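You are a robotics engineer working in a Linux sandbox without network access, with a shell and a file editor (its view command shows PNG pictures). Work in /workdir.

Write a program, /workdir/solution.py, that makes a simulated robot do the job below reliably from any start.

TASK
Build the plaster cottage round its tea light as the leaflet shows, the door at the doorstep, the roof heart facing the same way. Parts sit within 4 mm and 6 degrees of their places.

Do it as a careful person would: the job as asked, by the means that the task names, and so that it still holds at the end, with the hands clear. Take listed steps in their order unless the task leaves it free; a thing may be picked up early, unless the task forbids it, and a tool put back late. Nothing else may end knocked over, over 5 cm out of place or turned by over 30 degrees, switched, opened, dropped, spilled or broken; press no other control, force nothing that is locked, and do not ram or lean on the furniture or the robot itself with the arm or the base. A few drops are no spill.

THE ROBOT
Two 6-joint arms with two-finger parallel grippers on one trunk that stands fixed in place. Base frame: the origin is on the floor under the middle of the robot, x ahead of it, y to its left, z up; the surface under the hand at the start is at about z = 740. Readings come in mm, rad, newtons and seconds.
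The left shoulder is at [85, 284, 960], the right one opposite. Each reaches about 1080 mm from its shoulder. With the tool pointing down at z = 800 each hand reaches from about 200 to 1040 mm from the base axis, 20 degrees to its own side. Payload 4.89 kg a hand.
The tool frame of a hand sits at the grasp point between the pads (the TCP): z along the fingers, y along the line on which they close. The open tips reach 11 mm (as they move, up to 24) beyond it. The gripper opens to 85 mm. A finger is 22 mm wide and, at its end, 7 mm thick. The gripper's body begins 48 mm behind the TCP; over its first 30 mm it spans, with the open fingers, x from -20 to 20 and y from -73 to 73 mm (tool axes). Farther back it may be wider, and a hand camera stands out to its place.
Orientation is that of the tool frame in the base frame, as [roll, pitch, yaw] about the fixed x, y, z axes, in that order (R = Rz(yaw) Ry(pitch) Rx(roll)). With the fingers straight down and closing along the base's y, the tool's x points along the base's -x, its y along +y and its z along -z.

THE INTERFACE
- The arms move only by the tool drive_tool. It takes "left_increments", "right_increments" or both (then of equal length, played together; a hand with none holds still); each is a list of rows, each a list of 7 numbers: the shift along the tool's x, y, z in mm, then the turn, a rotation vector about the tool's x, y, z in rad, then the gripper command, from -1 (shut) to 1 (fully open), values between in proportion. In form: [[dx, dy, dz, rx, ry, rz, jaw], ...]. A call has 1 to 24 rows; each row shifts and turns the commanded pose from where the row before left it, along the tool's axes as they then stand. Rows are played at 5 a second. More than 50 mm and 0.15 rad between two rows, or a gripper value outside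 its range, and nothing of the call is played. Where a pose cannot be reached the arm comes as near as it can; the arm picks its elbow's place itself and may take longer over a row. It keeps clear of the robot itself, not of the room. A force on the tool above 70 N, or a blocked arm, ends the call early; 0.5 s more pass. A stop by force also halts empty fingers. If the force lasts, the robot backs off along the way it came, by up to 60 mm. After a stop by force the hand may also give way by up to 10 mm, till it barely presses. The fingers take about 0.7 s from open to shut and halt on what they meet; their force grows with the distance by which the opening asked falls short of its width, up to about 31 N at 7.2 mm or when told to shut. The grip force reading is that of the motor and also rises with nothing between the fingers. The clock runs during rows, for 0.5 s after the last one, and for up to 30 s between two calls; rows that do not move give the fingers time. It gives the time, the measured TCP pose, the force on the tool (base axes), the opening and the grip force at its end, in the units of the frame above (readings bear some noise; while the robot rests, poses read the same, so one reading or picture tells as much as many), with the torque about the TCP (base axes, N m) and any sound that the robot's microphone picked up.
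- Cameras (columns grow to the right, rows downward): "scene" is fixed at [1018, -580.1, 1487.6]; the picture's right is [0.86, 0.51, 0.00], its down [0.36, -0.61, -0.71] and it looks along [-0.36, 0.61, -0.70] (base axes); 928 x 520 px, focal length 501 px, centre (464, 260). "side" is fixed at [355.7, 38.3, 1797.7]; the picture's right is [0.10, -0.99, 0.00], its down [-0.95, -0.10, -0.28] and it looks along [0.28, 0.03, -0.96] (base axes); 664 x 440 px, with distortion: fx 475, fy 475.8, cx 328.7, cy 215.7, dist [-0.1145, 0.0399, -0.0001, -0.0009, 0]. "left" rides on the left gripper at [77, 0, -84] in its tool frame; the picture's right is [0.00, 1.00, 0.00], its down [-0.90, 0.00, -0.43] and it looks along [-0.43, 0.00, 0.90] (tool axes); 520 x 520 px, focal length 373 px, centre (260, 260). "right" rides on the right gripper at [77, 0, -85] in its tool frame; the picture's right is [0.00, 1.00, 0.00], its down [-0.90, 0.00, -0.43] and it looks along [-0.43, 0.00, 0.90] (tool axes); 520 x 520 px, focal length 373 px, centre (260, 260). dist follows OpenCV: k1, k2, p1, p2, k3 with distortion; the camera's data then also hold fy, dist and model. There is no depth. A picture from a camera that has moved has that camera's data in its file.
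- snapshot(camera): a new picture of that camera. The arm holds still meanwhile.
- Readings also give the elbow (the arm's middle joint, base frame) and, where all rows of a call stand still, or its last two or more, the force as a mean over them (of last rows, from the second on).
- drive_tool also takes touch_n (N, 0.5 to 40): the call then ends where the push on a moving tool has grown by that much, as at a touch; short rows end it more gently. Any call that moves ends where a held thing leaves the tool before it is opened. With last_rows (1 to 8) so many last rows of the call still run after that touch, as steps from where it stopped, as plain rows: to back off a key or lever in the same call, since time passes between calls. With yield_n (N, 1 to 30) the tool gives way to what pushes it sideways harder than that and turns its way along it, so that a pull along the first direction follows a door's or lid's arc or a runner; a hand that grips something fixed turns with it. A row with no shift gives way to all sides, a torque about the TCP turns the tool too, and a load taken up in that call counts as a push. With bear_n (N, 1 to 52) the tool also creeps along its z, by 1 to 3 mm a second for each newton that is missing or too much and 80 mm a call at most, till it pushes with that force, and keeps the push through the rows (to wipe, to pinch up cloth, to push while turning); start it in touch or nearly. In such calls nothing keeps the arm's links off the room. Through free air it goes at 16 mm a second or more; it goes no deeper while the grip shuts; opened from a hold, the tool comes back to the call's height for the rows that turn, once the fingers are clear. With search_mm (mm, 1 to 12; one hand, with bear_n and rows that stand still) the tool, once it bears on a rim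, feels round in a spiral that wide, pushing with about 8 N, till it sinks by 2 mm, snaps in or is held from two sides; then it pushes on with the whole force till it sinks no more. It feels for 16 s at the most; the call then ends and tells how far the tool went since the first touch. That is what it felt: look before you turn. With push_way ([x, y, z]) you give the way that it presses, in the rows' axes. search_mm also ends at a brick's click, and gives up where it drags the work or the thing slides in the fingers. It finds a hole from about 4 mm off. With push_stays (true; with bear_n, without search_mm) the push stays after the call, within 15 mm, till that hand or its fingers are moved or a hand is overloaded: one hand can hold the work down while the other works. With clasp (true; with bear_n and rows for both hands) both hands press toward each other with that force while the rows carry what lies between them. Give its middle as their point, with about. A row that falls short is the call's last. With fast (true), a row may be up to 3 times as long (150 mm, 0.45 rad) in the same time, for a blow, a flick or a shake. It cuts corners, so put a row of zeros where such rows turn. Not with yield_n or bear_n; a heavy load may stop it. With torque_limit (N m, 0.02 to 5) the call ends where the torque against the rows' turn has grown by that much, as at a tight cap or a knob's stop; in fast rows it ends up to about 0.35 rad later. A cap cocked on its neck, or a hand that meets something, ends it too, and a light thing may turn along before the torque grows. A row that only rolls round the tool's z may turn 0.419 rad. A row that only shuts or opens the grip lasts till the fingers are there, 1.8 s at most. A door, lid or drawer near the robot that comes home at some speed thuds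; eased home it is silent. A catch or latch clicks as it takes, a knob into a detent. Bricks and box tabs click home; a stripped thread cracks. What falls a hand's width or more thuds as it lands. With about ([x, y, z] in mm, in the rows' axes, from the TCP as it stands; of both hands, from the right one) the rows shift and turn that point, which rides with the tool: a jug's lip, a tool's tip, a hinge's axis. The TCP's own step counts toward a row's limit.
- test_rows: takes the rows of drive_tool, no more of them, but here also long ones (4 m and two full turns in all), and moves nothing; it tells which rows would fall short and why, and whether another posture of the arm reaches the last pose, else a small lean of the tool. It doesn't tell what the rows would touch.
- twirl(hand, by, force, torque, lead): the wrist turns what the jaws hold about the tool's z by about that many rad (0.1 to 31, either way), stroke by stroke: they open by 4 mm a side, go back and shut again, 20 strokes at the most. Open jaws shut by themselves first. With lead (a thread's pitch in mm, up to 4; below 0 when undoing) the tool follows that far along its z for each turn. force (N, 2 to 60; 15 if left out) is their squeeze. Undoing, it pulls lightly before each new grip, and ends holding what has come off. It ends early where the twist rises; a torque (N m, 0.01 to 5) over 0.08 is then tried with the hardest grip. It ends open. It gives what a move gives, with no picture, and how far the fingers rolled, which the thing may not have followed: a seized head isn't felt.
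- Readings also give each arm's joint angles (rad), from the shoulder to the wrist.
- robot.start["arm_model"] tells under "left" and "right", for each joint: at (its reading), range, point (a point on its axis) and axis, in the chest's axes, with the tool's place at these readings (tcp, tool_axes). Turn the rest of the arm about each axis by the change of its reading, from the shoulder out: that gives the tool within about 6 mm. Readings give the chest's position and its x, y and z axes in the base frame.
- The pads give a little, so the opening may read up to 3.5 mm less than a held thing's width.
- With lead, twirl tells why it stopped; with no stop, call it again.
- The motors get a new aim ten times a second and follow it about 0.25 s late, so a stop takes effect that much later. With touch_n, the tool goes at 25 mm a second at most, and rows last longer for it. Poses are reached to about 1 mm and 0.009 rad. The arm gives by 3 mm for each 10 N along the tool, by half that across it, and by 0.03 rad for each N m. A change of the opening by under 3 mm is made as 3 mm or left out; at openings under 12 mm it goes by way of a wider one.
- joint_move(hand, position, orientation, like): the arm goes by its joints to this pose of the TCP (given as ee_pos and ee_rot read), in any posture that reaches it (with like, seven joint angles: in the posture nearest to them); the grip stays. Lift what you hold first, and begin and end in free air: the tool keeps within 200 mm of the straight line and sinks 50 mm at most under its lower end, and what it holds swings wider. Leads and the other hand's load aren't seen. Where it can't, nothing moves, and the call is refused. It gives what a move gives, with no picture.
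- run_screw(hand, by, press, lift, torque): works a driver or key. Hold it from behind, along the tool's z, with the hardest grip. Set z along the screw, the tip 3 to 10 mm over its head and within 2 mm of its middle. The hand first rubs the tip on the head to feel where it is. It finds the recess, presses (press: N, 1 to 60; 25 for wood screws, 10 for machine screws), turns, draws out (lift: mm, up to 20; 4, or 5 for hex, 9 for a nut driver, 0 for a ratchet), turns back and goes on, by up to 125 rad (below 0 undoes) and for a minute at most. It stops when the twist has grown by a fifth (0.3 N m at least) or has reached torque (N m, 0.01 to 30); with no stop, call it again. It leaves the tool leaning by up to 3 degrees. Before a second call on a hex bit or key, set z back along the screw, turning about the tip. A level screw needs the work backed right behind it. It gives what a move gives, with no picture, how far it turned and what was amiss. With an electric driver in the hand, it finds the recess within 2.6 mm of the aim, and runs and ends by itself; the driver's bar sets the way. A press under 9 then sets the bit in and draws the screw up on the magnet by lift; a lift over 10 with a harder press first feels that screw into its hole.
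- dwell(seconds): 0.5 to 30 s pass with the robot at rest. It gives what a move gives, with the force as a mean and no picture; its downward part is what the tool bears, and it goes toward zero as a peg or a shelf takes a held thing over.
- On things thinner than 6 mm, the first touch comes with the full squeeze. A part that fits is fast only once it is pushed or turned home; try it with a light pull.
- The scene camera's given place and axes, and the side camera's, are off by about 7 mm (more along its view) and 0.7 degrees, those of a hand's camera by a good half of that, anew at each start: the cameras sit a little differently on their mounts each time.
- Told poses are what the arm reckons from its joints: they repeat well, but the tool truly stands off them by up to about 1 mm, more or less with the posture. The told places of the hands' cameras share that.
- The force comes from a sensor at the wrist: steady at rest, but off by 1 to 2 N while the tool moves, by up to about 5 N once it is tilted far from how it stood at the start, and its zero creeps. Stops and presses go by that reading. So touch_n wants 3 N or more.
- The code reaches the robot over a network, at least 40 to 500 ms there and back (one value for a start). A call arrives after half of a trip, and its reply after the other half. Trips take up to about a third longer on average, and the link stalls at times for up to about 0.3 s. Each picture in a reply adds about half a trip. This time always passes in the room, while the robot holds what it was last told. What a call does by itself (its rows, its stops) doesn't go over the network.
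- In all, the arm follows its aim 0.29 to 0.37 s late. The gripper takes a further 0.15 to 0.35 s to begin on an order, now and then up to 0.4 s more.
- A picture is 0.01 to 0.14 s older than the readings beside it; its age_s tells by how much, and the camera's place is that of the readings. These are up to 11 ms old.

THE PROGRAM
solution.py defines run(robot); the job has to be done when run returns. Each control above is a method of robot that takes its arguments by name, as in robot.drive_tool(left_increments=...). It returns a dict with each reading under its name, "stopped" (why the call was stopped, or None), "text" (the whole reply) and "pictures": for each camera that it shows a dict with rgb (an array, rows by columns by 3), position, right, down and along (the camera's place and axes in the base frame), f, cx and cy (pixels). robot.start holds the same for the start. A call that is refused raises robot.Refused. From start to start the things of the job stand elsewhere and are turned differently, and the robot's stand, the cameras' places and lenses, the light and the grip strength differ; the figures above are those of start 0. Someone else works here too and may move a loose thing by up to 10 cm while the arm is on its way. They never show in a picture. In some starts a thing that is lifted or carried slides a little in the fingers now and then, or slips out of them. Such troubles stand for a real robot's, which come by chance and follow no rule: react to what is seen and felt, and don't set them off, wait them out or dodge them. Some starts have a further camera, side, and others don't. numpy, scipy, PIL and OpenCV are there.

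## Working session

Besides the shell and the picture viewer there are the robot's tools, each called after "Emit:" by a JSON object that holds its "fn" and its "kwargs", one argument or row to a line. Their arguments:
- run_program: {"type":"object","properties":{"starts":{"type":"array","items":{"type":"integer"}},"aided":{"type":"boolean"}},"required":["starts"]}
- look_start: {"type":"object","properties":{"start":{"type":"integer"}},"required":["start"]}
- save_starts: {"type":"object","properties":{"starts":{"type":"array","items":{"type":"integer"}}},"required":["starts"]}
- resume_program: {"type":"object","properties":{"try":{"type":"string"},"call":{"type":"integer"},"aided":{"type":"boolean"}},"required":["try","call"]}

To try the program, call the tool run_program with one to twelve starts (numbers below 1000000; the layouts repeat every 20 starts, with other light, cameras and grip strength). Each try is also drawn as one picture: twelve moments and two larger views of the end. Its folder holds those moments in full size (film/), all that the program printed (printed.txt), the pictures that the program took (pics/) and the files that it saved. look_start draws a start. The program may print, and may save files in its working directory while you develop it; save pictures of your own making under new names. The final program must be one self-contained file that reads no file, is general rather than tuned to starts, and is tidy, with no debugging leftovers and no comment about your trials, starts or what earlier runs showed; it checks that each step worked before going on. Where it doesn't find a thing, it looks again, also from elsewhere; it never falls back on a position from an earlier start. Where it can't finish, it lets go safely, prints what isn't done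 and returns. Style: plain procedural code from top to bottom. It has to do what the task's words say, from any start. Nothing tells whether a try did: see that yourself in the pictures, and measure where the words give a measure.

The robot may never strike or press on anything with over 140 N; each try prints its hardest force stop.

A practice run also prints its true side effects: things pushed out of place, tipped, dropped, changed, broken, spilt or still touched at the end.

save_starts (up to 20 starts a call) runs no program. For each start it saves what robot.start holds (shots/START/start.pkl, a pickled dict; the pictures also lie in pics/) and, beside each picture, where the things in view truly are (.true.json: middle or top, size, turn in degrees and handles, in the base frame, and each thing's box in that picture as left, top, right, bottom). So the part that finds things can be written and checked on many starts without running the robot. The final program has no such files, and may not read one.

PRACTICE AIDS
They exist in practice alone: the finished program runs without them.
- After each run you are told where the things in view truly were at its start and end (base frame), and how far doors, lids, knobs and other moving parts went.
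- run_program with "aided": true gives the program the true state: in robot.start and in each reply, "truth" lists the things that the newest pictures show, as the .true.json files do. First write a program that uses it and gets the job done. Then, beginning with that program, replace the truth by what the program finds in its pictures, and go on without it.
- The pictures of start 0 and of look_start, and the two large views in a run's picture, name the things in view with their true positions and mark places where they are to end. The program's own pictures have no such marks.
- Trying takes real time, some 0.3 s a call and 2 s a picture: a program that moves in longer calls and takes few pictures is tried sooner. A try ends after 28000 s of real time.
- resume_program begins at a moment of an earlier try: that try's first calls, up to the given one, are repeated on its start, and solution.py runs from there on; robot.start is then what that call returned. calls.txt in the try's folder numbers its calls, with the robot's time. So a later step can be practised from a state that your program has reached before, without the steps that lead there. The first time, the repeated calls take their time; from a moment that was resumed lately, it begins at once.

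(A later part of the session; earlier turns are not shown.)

```bash
cd /workdir; wc -l src/*.py; cat src/1_geometry.py src/2_vision.py
```

```text
  254 src/1_geometry.py
  130 src/2_vision.py
  208 src/3_arm.py
  230 src/4_find.py
  185 src/5_survey.py
  191 src/6_plan.py
  317 src/7_handle.py
 1515 total
"""Builds the plaster cottage round its tea light.

Every thing on the table is known by its shape. The hand cameras find the things by fitting
the edges of those shapes to their pictures. Each part is looked at before it is gripped,
measured again in the fingers above its place, eased home by feel and checked afterwards.
Lengths are in mm, angles in degrees, poses are 4 x 4 matrices.
"""
import collections
import functools
import itertools

import cv2
import numpy as np
from scipy import ndimage
from scipy.optimize import least_squares
from scipy.spatial import ConvexHull
from scipy.spatial.transform import Rotation

HANDS = ("left", "right")
TABLE = 740.0


# ---------------------------------------------------------------- poses

def shift(x=0.0, y=0.0, z=0.0):
    pose = np.eye(4)
    pose[:3, 3] = x, y, z
    return pose


def turn(axis, degrees):
    i, j = {"x": (1, 2), "y": (2, 0), "z": (0, 1)}[axis]
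    c, s = np.cos(np.radians(degrees)), np.sin(np.radians(degrees))
    pose = np.eye(4)
    pose[i, i], pose[i, j], pose[j, i], pose[j, j] = c, -s, s, c
    return pose


def twist(six):
    """The pose of a shift and a rotation vector."""
    pose = shift(*six[:3])
    pose[:3, :3] = Rotation.from_rotvec(six[3:6], degrees=True).as_matrix()
    return pose


def untwist(pose):
    return np.r_[pose[:3, 3], Rotation.from_matrix(pose[:3, :3]).as_rotvec(degrees=True)]


def inverse(pose):
    result = np.eye(4)
    result[:3, :3] = pose[:3, :3].T
    result[:3, 3] = -pose[:3, 3] @ pose[:3, :3]
    return result


def apply(pose, points):
    return np.asarray(points, float) @ pose[:3, :3].T + pose[:3, 3]


def apart(a, b):
    """The distance and the angle between two poses."""
    cosine = (np.sum(a[:3, :3] * b[:3, :3]) - 1) / 2
    return np.linalg.norm(a[:3, 3] - b[:3, 3]), np.degrees(np.arccos(np.clip(cosine, -1, 1)))


def unit(vectors):
    return vectors / (np.linalg.norm(vectors, axis=-1, keepdims=True) + 1e-12)


DOWN = turn("y", 180)


# ---------------------------------------------------------------- shapes

def box(x0, x1, y0, y1, z0, z1):
    return np.array(list(itertools.product((x0, x1), (y0, y1), (z0, z1))), float)


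def ring(radius, z=0.0, x=0.0, y=0.0, count=24):
    angles = np.arange(count) * 2 * np.pi / count
    return np.c_[x + radius * np.cos(angles), y + radius * np.sin(angles), np.full(count, z)]


def lathe(*profile, count=24):
    return np.vstack([ring(radius, z, count=count) for radius, z in profile])


def upright(outline, half):
    """An outline in the x-z plane, extruded to both sides."""
    return np.array([(x, y, z) for x, z in outline for y in (-half, half)], float)


def mirrored(outline):
    return [(-x, z) for x, z in outline[::-1]]


def rounded(half_x, half_y, radius, z0, z1, steps=4):
    arc = np.linspace(0, np.pi / 2, steps + 1)
    corner = np.c_[half_x - radius * (1 - np.cos(arc)), half_y - radius * (1 - np.sin(arc))]
    return np.array([(sx * x, sy * y, z) for x, y in corner for sx in (-1, 1) for sy in (-1, 1) for z in (z0, z1)])


def openings(outline, half):
    """The rims of an opening through a wall, on both of its faces."""
    return [(np.array([(x, side * half, z) for x, z in outline], float), (0, side, 0)) for side in (-1, 1)]


def make_shape(solids, rims=(), spacing=2.5):
    """A union of convex solids, with points along its edges and along the rims of its openings."""
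    planes, edges = [], []
    for number, corners in enumerate(solids):
        hull = ConvexHull(corners)
        faces, face_of = np.unique(hull.equations.round(5), axis=0, return_inverse=True)
        face_of = face_of.ravel()
        planes.append(faces)
        for i, k in itertools.product(range(len(face_of)), range(3)):
            j = hull.neighbors[i, k]
            if j > i and face_of[i] != face_of[j]:
                a, b = corners[np.delete(hull.simplices[i], k)]
                edges.append((a, b, faces[face_of[i], :3], faces[face_of[j], :3], number))
    for loop, normal in rims:
        edges += [(a, b, normal, normal, -1) for a, b in zip(loop, np.roll(loop, 1, 0))]
    rows = []
    for a, b, first, second, number in edges:
        count = max(1, int(round(np.linalg.norm(b - a) / spacing)))
        rows += [np.r_[a + (b - a) * (k + 0.5) / count, unit(b - a), first, second, number] for k in range(count)]
    rows = np.array(rows)
    corners = np.vstack(solids)
    low, high = corners.min(0), corners.max(0)
    shape = {"planes": np.vstack(planes), "starts": np.cumsum([0] + [len(p) for p in planes[:-1]]),
             "solids": solids, "spacing": spacing, "corners": corners, "middle": (low + high) / 2, "radius": np.linalg.norm(high - low) / 2}
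    buried = solid_gaps(shape, rows[:, :3]) < 0.05
    buried &= (rows[:, 12:] != np.arange(len(solids))) & (rows[:, 12:] >= 0)
    rows = rows[~buried.any(1)]
    shape.update(points=rows[:, :3], tangents=rows[:, 3:6], first=rows[:, 6:9], second=rows[:, 9:12],
                 sharp=(rows[:, 12] < 0) | (np.sum(rows[:, 6:9] * rows[:, 9:12], 1) < 0.75),
                 probes=np.vstack([rows[:, :3], corners]))
    return shape


def joined(pieces):
    """One shape for fitting, made of a list of (shape, pose)."""
    counts = np.cumsum([0] + [len(shape["planes"]) for shape, _ in pieces])
    whole = {"planes": np.vstack([shape["planes"] @ inverse(pose) for shape, pose in pieces]),
             "starts": np.concatenate([shape["starts"] + count for (shape, _), count in zip(pieces, counts)]),
             "points": np.vstack([apply(pose, shape["points"]) for shape, pose in pieces]),
             "sharp": np.concatenate([shape["sharp"] for shape, _ in pieces])}
    for name in ("tangents", "first", "second"):
        whole[name] = np.vstack([shape[name] @ pose[:3, :3].T for shape, pose in pieces])
    whole["middle"] = whole["points"].mean(0)
    return whole


def solid_gaps(shape, points):
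    """How far each point lies outside each solid of the shape (negative inside)."""
    heights = points @ shape["planes"][:, :3].T + shape["planes"][:, 3]
    return np.maximum.reduceat(heights, shape["starts"], axis=1)


def hides(shape, eye, points, grow):
    """For each point, whether the shape, grown by a margin, stands between it and the eye."""
    a = shape["planes"][:, :3] @ eye + shape["planes"][:, 3] - grow
    b = points @ shape["planes"][:, :3].T + shape["planes"][:, 3] - grow
    crossing = a / (a - b + 1e-12)
    enter = np.where(a > 0, np.where(b > 0, 2.0, crossing), 0.0)
    leave = np.where((a <= 0) & (b > 0), crossing, 1.0)
    return (np.maximum.reduceat(enter, shape["starts"], axis=1)
            < np.minimum.reduceat(leave, shape["starts"], axis=1)).any(1)


def gap(shape, pose, others, limit=25.0):
    """The smallest distance, up to a limit, from a shape to a list of (shape, pose)."""
    middle = apply(pose, shape["middle"])
    for other, other_pose in others:
        if np.linalg.norm(apply(other_pose, other["middle"]) - middle) > shape["radius"] + other["radius"] + limit:
            continue
        relative = inverse(other_pose) @ pose
        for points, target in ((apply(relative, shape["probes"]), other),
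                               (apply(inverse(relative), other["probes"]), shape)):
            near = np.all((points > target["corners"].min(0) - limit) & (points < target["corners"].max(0) + limit), 1)
            if near.any():
                limit = min(limit, solid_gaps(target, points[near]).min())
    return limit


def gable(rims):
    core = [(45, 0), (45, 65.6), (7, 92.1)]
    lug = [(45, 50), (52.2, 55.3), (58.8, 64.6), (52, 69), (48.1, 63.4)]
    wing = [(45, 50), (48.1, 63.4), (45, 65.6)]
    solids = [upright(part, 5) for part in (core + mirrored(core), lug, mirrored(lug), wing, mirrored(wing))]
    return make_shape(solids + [box(-7, 7, -5, 5, 92.1, RIDGE), DOWEL], rims)


def base_shape():
    plate = rounded(72, 78, 20, 0, 20, 5)
    front = np.vstack([plate[plate[:, 1] < 0], box(-72, 72, -58, -50.8, 0, 20)])
    solids = [front, front * (1, -1, 1), box(45.8, 72, -50.8, 50.8, 0, 20), box(-72, -45.8, -50.8, 50.8, 0, 20),
              box(-45.8, 45.8, -50.8, 50.8, 0, FLOOR), box(-34.2, 34.2, -39.2, 39.2, FLOOR, 20),
              DOORSTEP]
    return make_shape(solids, [(ring(20, 20, count=36), (0, 0, 1))], 3.5)


FLOOR, RIDGE = 12.0, 99.1
DOORSTEP = box(-18.8, 18.8, -72, -54, 20, 24.6)
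DOWEL = lathe((3, RIDGE), (3, 122.5), (2, 124.5), count=12)
ARCH = [(12 * np.cos(a), 39 + 12 * np.sin(a)) for a in np.linspace(0, np.pi, 9)]
HALF_WINDOW = [(0, 28), (8, 33), (16, 42), (20, 51), (18, 58), (13, 61.5), (7, 61), (0, 56)]
HALF_HEART = [(0, 17.3), (7.2, 21.6), (14.3, 29.9), (17.4, 36.4), (17.9, 40.8), (16.4, 44.9), (13.6, 47.4),
              (10.3, 47.9), (6.2, 46.4), (0, 42.9)]
PANES = [[(x, z), (x + 12, z), (x + 12, z + 12), (x, z + 12)] for x in (-14.5, 2.5) for z in (22.5, 39.5)]
SHAPES = {
    "base": base_shape(),
    "doorstep": make_shape([DOORSTEP]),
    "light": make_shape([lathe((19, 0), (19, 19), (18, 20), count=32),
                         lathe((3.1, 20), (4.6, 26), (3.1, 32), (0.5, 37.8), count=10)]),
    "door wall": gable(openings([(-12, 12), (12, 12)] + ARCH, 5) + openings(ring(7, count=12)[:, :2] + (0, 71), 5)),
    "heart wall": gable(openings(HALF_WINDOW + mirrored(HALF_WINDOW)[1:-1], 5)),
    "side wall": make_shape([box(-39, 39, -5, 5, 0, 64)], [rim for pane in PANES for rim in openings(pane, 5)]),
    "slab": make_shape([box(-14, 14, -38.5, 38.5, 0, 5), box(-23.85, 23.85, -61.8, 61.8, 5, 11.5),
                        upright([(-16.6, 11.5), (7.1, 28.3), (18.7, 11.5)], 10.9)]),
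    "beam": make_shape([rounded(14, 62.1, 5, 0, 13, 3)],
                       [(ring(4.2, z, 0, y, 12), (0, 0, z - 1)) for y in (-45, 45) for z in (0, 13)]),
    "heart": make_shape([lathe((11.5, 0), (11.5, 2.8), (8.2, 14), (5.2, 19)),
                         upright(HALF_HEART, 5.9), upright(mirrored(HALF_HEART), 5.9)], spacing=2),
    "chimney": make_shape([lathe((11, 0), (9.7, 27)), lathe((12, 27), (12, 32.1))], [(ring(7, 32.1), (0, 0, 1))], 2),
    "rack": make_shape([box(-130, 130, -55, 55, 0, 8)] + [box(-130, 130, y, y + 6, 8, 18) for y in (-47, -29, 23, 41)],
                       spacing=6),
    "mould": make_shape([box(-59, 59, -28, 28, 0, 19)], spacing=4),
    "leaflet": make_shape([upright([(-96.5, 0), (-96.5, 3.5), (47, 265), (96.5, 0)], 210.5)], spacing=6),
    "table": make_shape([box(0, 2000, -2000, 2000, -100, 0)], spacing=4000),
}


def fingertip(width):
    """How far the fingertips reach beyond the TCP at an opening."""
    return np.sqrt(57.15 ** 2 - (width / 2 - 5) ** 2) - 32.4


@functools.lru_cache(maxsize=None)
def gripper(width, camera=True):
    """The hand in its tool frame, with or without its camera."""
    half, tip = width / 2, fingertip(width)
    finger = [box(-11, 11, half, half + 7, tip - 37.5, tip), box(-7.5, 7.5, half + 7, half + 13, tip - 37.5, tip - 6),
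              np.vstack([box(-18, 18, half, half + 14, tip - 42, tip - 37.5), box(-20, 20, 6, 21, -86, -70)]),
              np.vstack([box(-14, 14, half + 12, half + 31, tip - 52, tip - 42),
                         box(-14, 14, 40, 64 + width * 0.11, -78, -55)])]
    body = [np.vstack([box(-15, 15, -22, 22, -60, -48), box(-15, 15, -43, 43, -100, -78)]),
            lathe((38, -100), (40, -240), count=12), box(-56, -30, -18, 18, -122, -82)]
    if camera:
        body.append(np.vstack([box(36, 38, -8, 8, -126, -114), box(66, 101, -15, 15, -116, -82)]))
    return make_shape(finger + [part * (1, -1, 1) for part in finger] + body, spacing=6)


# ---------------------------------------------------------------- fitting shapes to pictures

MOUNT = {hand: np.eye(4) for hand in HANDS}
SPREAD = 0.3  # pixels by which blur may move all outlines outward


def camera_pose(view):
    return view["camera"] @ MOUNT[view["hand"]]


def project(view, points):
    """Pixels of points that are given in the camera's frame."""
    return points[..., :2] / np.maximum(points[..., 2:], 1.0) * view["f"] + view["centre"]


def visible_edges(shape, seat, view, others):
    """Indices and weights of the edge points that the view shows of a shape standing at seat."""
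    camera = camera_pose(view)
    eye = apply(inverse(seat), camera[:3, 3])
    towards = unit(eye - shape["points"])
    first, second = np.sum(shape["first"] * towards, 1), np.sum(shape["second"] * towards, 1)
    outline = first * second < 0
    points = apply(inverse(camera) @ seat, shape["points"])
    pixels = project(view, points)
    inside = (points[:, 2] > 30) & np.all((pixels > 4) & (pixels < np.array(view["image"].shape[1::-1]) - 5), 1)
    index = np.nonzero(inside & (outline | (shape["sharp"] & (first > 0) & (first + second > 0.3))))[0]
    blockers = [(shape, seat, -0.15), (gripper(round(view["width"]), False), view["tool"], 1.0)]
    blockers += [(other, pose, 0.6) for other, pose in others]
    for other, pose, grow in blockers:
        if len(index):
            local = apply(inverse(pose) @ seat, shape["points"][index])
            index = index[~hides(other, apply(inverse(pose), camera[:3, 3]), local, grow)]
    foreshortening = np.linalg.norm(np.cross(shape["tangents"], towards), axis=1)
    return index, (np.where(outline, 1.0, 0.5) * foreshortening)[index]


def in_sight(shape, seat, views, others):
    """Whether the views show enough of a shape's edges to judge by."""
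    return sum(visible_edges(shape, seat, view, others)[1].sum() for view in views) > 40


def edge_peaks(view, pixels, normals, span):
    """The strongest picture edges across each pixel: their offsets along the normal and their strengths."""
    offsets = np.arange(-span - 1, span + 1.1, 0.5)
    profile = 0
    for sideways in (-1.2, 0, 1.2):
        line = (pixels + sideways * normals[:, ::-1] * (1, -1))[:, None] + offsets[:, None] * normals[:, None]
        profile = profile + cv2.remap(view["image"], line.astype(np.float32), None, cv2.INTER_LINEAR,
                                      borderMode=cv2.BORDER_REPLICATE)
    slope = np.linalg.norm(ndimage.gaussian_filter1d(profile / 3, 1.2, axis=1, order=1), axis=2) * 2 / np.sqrt(3)
    before, here, after = slope[:, :-2], slope[:, 1:-1], slope[:, 2:]
    strength = np.where((here > before) & (here >= after) & (here > 2), here / (here + 8), 0)
    where = offsets[1:-1] + np.clip(0.25 * (after - before) / (2 * here - before - after + 1e-6), -0.25, 0.25)
    best = np.argsort(-strength, axis=1)[:, :3 + span // 4]
    return np.take_along_axis(where, best, 1), np.take_along_axis(strength, best, 1)


def edge_motion(shape, index, view, seat, frame):
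    """Pixels and normals of edge points, and how they move with the part's six freedoms and with blur."""
    to_camera = inverse(camera_pose(view))
    points = apply(to_camera @ seat, shape["points"][index])
    tangents = shape["tangents"][index] @ (to_camera @ seat)[:3, :3].T
    slant = points[:, :2] / points[:, 2:]
    normals = unit((tangents[:, :2] - slant * tangents[:, 2:])[:, ::-1] * (1, -1))
    pull = np.c_[normals, -np.sum(normals * slant, 1)] * view["f"] / points[:, 2:]
    axes, pivot = (to_camera @ frame)[:3, :3], (to_camera @ frame)[:3, 3]
    outward = np.sum((shape["first"] + shape["second"])[index] @ (to_camera @ seat)[:3, :3].T * unit(pull), 1)
    return project(view, points), normals, np.c_[pull @ axes, np.radians(np.cross(points - pivot, pull)) @ axes,
                                                 np.clip(2 * outward, -1, 1)]


def settle(motion, where, strength, weights, step, prior, widths):
    """Pulls the edge points onto the picture edges near them; gives the step and each point's agreement."""
    for width in widths:
        share = strength * np.exp(-0.5 * ((where - (motion @ step)[:, None]) / width) ** 2)
        total = share.sum(1) + 1e-9
        pull = 0.4 * weights * total / (total + 0.15)
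        step = np.linalg.solve(motion.T @ (motion * pull[:, None]) + np.eye(len(step)),
                               motion.T @ (pull * (share * where).sum(1) / total) - prior)
    return step, np.max(strength * np.exp(-0.5 * (where - (motion @ step)[:, None]) ** 2), axis=1)


def search(motion, where, strength, weights, span):
    """Tries steps at random over the allowed range; gives the one that puts most points on edges."""
    some = np.linspace(0, len(motion) - 1, min(len(motion), 350)).astype(int)
    motion, where, strength, weights = motion[some], where[some], strength[some], weights[some]
    width = max(1.2, span / 12)
    offsets = np.arange(-span - 1, span + 2)
    table = np.max(strength[:, None] * np.exp(-0.5 * ((offsets[:, None] - where[:, None]) / width) ** 2), axis=2)
    steps = np.random.default_rng(0).uniform(-2, 2, (2500, motion.shape[1]))
    steps[:500] *= np.linspace(0, 0.5, 500)[:, None]
    columns = np.clip(np.rint(steps @ motion.T).astype(int) + span + 1, 0, len(offsets) - 1)
    scores = table[np.arange(len(motion)), columns] @ weights
    tried = [settle(motion, where, strength, weights, step, 0, (width, width, 1.2, 0.8))
             for step in steps[np.argsort(-scores)[:8]]]
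    return max(tried, key=lambda t: t[1] @ weights - 0.25 * t[0] @ t[0])[0]


def fit(shape, pose, sigma, views, others=(), frame=None, wide=True):
    """Fits a shape to the edges in the views; gives its pose and the share of its edges that were seen.

    sigma tells how far the pose may be off along and about the axes of frame (by default,
    level axes at the shape's middle).
    """
    sigma = np.r_[sigma, SPREAD]
    free = sigma > 0
    frame = shift(*apply(pose, shape["middle"])) if frame is None else frame
    local, change, support = inverse(frame) @ pose, np.zeros(7), 0.0
    for passage in range(3 if wide else 2):
        seen, moved = [], frame @ twist(change)
        for view in views:
            index, weights = visible_edges(shape, moved @ local, view, others)
            if len(index):
                seen.append((view, weights, *edge_motion(shape, index, view, moved @ local, moved)))
        if sum(len(s[1]) for s in seen) < 12:
            return pose, 0.0
        weights = np.concatenate([s[1] for s in seen])
        motion = np.vstack([s[4] for s in seen])[:, free] * sigma[free]
        searching = wide and passage == 0
        span = int(np.clip(2.5 * np.percentile(np.linalg.norm(motion, axis=1), 90), 4, 48)) if searching else 4
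        where, strength = map(np.vstack, zip(*[edge_peaks(s[0], s[2], s[3], span) for s in seen]))
        where -= np.concatenate([s[4][:, 6:] for s in seen]) * change[6]
        step = search(motion, where, strength, weights, span) if searching else np.zeros(free.sum())
        step, agreement = settle(motion, where, strength, weights, step, change[free] / sigma[free],
                                 (1.5, 1.2, 1.0, 0.7, 0.7))
        change[free] += step * sigma[free]
        support = np.clip(agreement / 0.3 - 0.5, 0, 1) @ weights / weights.sum()
    return twist(untwist(frame @ twist(change) @ local)), support
```

```bash
cd /workdir; cat src/3_arm.py
```

```text
# ---------------------------------------------------------------- the arms

STATE = {}
JAW, PIVOT, LENS, HELD = {}, {}, {}, {}
THINGS = []
OPENING, RELEASE, SQUEEZE = 16, 9, 2.6  # the jaws against a part's width: before, after and during a grip
PARKED = {"left": shift(360, 400, 1100) @ DOWN, "right": shift(360, -400, 1100) @ DOWN}
CELL, GRID_CORNER, GRID_SIZE = 3.0, np.array([300.0, -660.0]), (300, 460)
LAYERS = np.r_[np.arange(3, 64, 6), 80, 100, 130, 160, 200, 240, 280]


def other_hand(hand):
    return HANDS[1 - HANDS.index(hand)]


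def reading(hand, name):
    return np.array(STATE["reading"][f"{hand}_{name}"], float)


def tool_pose(hand):
    pose = shift(*reading(hand, "ee_pos"))
    pose[:3, :3] = Rotation.from_euler("xyz", reading(hand, "ee_rot")).as_matrix()
    return pose


def told_camera(picture):
    pose = shift(*picture["position"])
    pose[:3, :3] = Rotation.from_matrix(np.c_[picture["right"], picture["down"], picture["along"]]).as_matrix()
    return pose


def take_view(hand):
    picture = STATE["robot"].snapshot(camera=hand)["pictures"][hand]
    return {"hand": hand, "image": np.asarray(picture["rgb"], np.float32), "f": picture["f"],
            "centre": np.array([picture["cx"], picture["cy"]]) - 0.5, "tool": tool_pose(hand),
            "camera": tool_pose(hand) @ LENS[hand], "width": float(np.clip(reading(hand, "gripper_width"), 0, 85))}


def posture(hand, pose):
    """How far the arm is stretched at a tool pose, its heading, its wrist's roll and points on its links."""
    side, pointing = (1 if hand == "left" else -1), pose[:3, 2]
    wrist = pose[:3, 3] - 242 * pointing
    x, y, _ = wrist - PIVOT[hand]
    heading = np.arctan2(y, x) + side * np.arcsin(134 / max(np.hypot(x, y), 150))
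    across = np.array([-np.sin(heading), np.cos(heading), 0])
    link = unit(np.cross(pointing, across))
    roll = np.arctan2(np.cross(link, pose[:3, 0]) @ pointing, -link @ pose[:3, 0])
    end = wrist - 100 * link + side * 134 * across - PIVOT[hand]
    stretch = np.linalg.norm(end)
    along = min(425, (stretch ** 2 + 425 ** 2 - 392 ** 2) / (2 * stretch))
    elbow = (along * end + np.sqrt(425 ** 2 - along ** 2) * np.cross(end, across)) / stretch
    joints = np.vstack([np.linspace(wrist - 20 * pointing, wrist - 112 * link, 3),
                        wrist - 100 * link + np.outer((55, 110, 165), side * across),
                        PIVOT[hand] + np.linspace(end, elbow, 7)])
    return stretch, np.degrees(heading), np.degrees(roll), joints


def strain(hand, pose):
    """Zero for an easy pose, growing towards the arm's limits, infinite beyond them."""
    stretch, _, roll, _ = posture(hand, pose)
    if not 230 < stretch < 810 or abs(roll) > 163 or pose[2, 2] > -0.3:
        return np.inf
    return max(0, stretch - 750) / 20 + max(0, abs(roll) - 125) / 20


def known(kind):
    return next((thing for thing in THINGS if thing["kind"] == kind), None)


def middle_of(thing):
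    return apply(thing["pose"], SHAPES[thing["kind"]]["middle"])


def forget(thing):
    THINGS[:] = [other for other in THINGS if other is not thing]


def solids(*left_out):
    """Shape and pose of each known thing that is not in a hand."""
    left_out += tuple(hold["thing"] for hold in HELD.values())
    return [(SHAPES[thing["kind"]], thing["pose"]) for thing in THINGS if not any(thing is t for t in left_out)]


def clutter_gap(points):
    """The level distance from points to whatever else stands on or around the table."""
    if STATE["clutter"] is None:
        return np.inf
    i, j = np.clip(np.rint((points[:, :2] - GRID_CORNER) / CELL).astype(int), 0, np.array(GRID_SIZE) - 1).T
    layer = np.clip(np.searchsorted(LAYERS, points[:, 2] - TABLE - 15), 0, len(LAYERS) - 1)
    return STATE["clutter"][layer, i, j].min()


def room(hand, pose, width, others, hold=None, limit=25.0):
    """The clearance, up to a limit, of the arm, the hand and what it holds, even if that should slide down."""
    others = others + [(SHAPES["table"], shift(z=TABLE))]
    joints = posture(hand, pose)[3]
    limit = min([limit, clutter_gap(joints) - 60]
                + [solid_gaps(shape, apply(inverse(seat), joints)).min() - 72 for shape, seat in others])
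    others = others + [(gripper(85), PARKED[other_hand(hand)])]
    bodies = [(gripper(round(min(width, 85))), pose)]
    if hold:
        bodies += [(hold["shape"], shift(z=-sag) @ pose @ hold["pose"]) for sag in (hold["sag"], 0)]
    for shape, seat in bodies:
        limit = gap(shape, seat, others, min(limit, clutter_gap(apply(seat, shape["probes"]))))
    return limit


def between(hand, start, goal, step):
    """Poses from start to goal, at most a step apart, that keep the wrist within its range."""
    ends = []
    for pose in (start, goal):
        _, heading, roll, _ = posture(hand, pose)
        *_, z, w = Rotation.from_matrix((pose @ DOWN)[:3, :3]).as_quat()
        yaw = heading + roll + (np.degrees(2 * np.arctan2(z, w)) - heading - roll + 180) % 360 - 180
        ends.append(np.r_[pose[:3, 3], yaw, untwist(turn("z", -yaw) @ pose @ DOWN)[3:5]])
    change = ends[1] - ends[0]
    count = np.ceil(max(np.linalg.norm(change[:3]) / step, np.linalg.norm(change[3:]) / min(8.0, step / 3), 1))
    return [shift(*v[:3]) @ turn("z", v[3]) @ twist([0, 0, 0, v[4], v[5], 0]) @ DOWN
            for v in np.linspace(*ends, int(count) + 1)[1:]]


def drive(hand, poses, **options):
    """Plays the way from where the tool is along the poses; tells whether all of it was played."""
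    rows = []
    for before, after in zip([tool_pose(hand)] + poses, poses):
        row = untwist(inverse(before) @ after)
        rows.append([float(v) for v in (*row[:3], *np.radians(row[3:]), JAW[hand] / 42.5 - 1)])
    for first in range(0, len(rows), 24):
        try:
            STATE["reading"] = STATE["robot"].drive_tool(**{hand + "_increments": rows[first:first + 24]}, **options)
        except STATE["robot"].Refused as refusal:
            print("A move was refused:", refusal)
            return False
        if STATE["reading"]["stopped"]:
            note("stopped", hand, STATE["reading"]["stopped"], tool_pose(hand)[:3, 3], reading(hand, "force"))  #DEV
            return False
    return True


def set_jaw(hand, width):
    JAW[hand] = float(np.clip(width, 0, 85))
    drive(hand, [tool_pose(hand)] * 3)


def move(hand, goal, step, **options):
    """A straight move that ends at rest."""
    return drive(hand, between(hand, tool_pose(hand), goal, step) + [goal], **options)


def lifted_way(hand, corners, clearance, margin):
    """The way along the corners, raised just as far as it must be to stay clear; None if that fails."""
    way = corners[:1] + [pose for a, b in zip(corners, corners[1:]) for pose in between(hand, a, b, 22)]
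    lifts = []
    for pose in way:
        lifts.append(next((lift for lift in range(0, 320, 15) if clearance(shift(z=lift) @ pose) >= margin), None))
        if lifts[-1] is None:
            return None
    lifts = ndimage.maximum_filter1d(lifts, 3)
    lifts = np.max(lifts - 18 * np.abs(np.subtract.outer(range(len(way)), range(len(way)))), axis=1)
    way = [shift(z=lift) @ pose for lift, pose in zip(lifts, way)]
    if any(strain(hand, pose) == np.inf for pose in way[1:]) or any(
            clearance(pose) < margin - 4 for pose, lift in zip(way, lifts) if lift):
        return None
    return between(hand, corners[0], way[0], 20) + way + between(hand, way[-1], corners[-1], 15)


def route(hand, start, goal):
    """A clear way between two poses in free air, or None."""
    clearance = functools.partial(room, hand, width=JAW[hand] + SQUEEZE, others=solids(), hold=HELD.get(hand))
    margin = max(2, min(22, clearance(start), clearance(goal)) - 1)
    if clearance(goal) < 0.5:
        return None
    halfway = between(hand, start, goal, 10)
    halfway = halfway[len(halfway) // 2]
    ways = ([], [shift(x=-120) @ halfway], [shift(x=-120, z=20) @ start], [shift(x=-120, z=20) @ goal],
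            [shift(x=-200, z=60) @ start, shift(x=-200, z=60) @ goal])
    for via in ways:
        way = lifted_way(hand, [start] + via + [goal], clearance, margin)
        if way:
            return way
    return None


def travel(hand, goal):
    """Takes the hand to a pose in free air, with the other hand out of the way; tells whether it arrived."""
    idle = other_hand(hand)
    for mover, target in ((idle, PARKED[idle]), (hand, goal)):
        for _ in range(2):
            if max(apart(tool_pose(mover), target)) > 3:
                way = route(mover, tool_pose(mover), target)
                if way is None or not drive(mover, way + [target]):
                    note("no way" if way is None else "way stopped", mover, target[:3, 3])  #DEV
                    return False
    return max(apart(tool_pose(hand), goal)) < 4


def wake(robot):
    """Raises both hands to a safe height and notes how the arms and their cameras are laid out."""
    STATE.update({"robot": robot, "reading": robot.start, "clutter": None, "last seen": []})
    THINGS.clear()
    HELD.clear()
    for hand in HANDS:
        JAW[hand], MOUNT[hand] = 85.0, np.eye(4)
        PIVOT[hand] = np.add(robot.start["chest position"], robot.start["arm_model"][hand]["point"][0])
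        LENS[hand] = inverse(tool_pose(hand)) @ told_camera(robot.start["pictures"][hand])
        move(hand, shift(z=TABLE + 360 - tool_pose(hand)[2, 3]) @ tool_pose(hand), 40)
```

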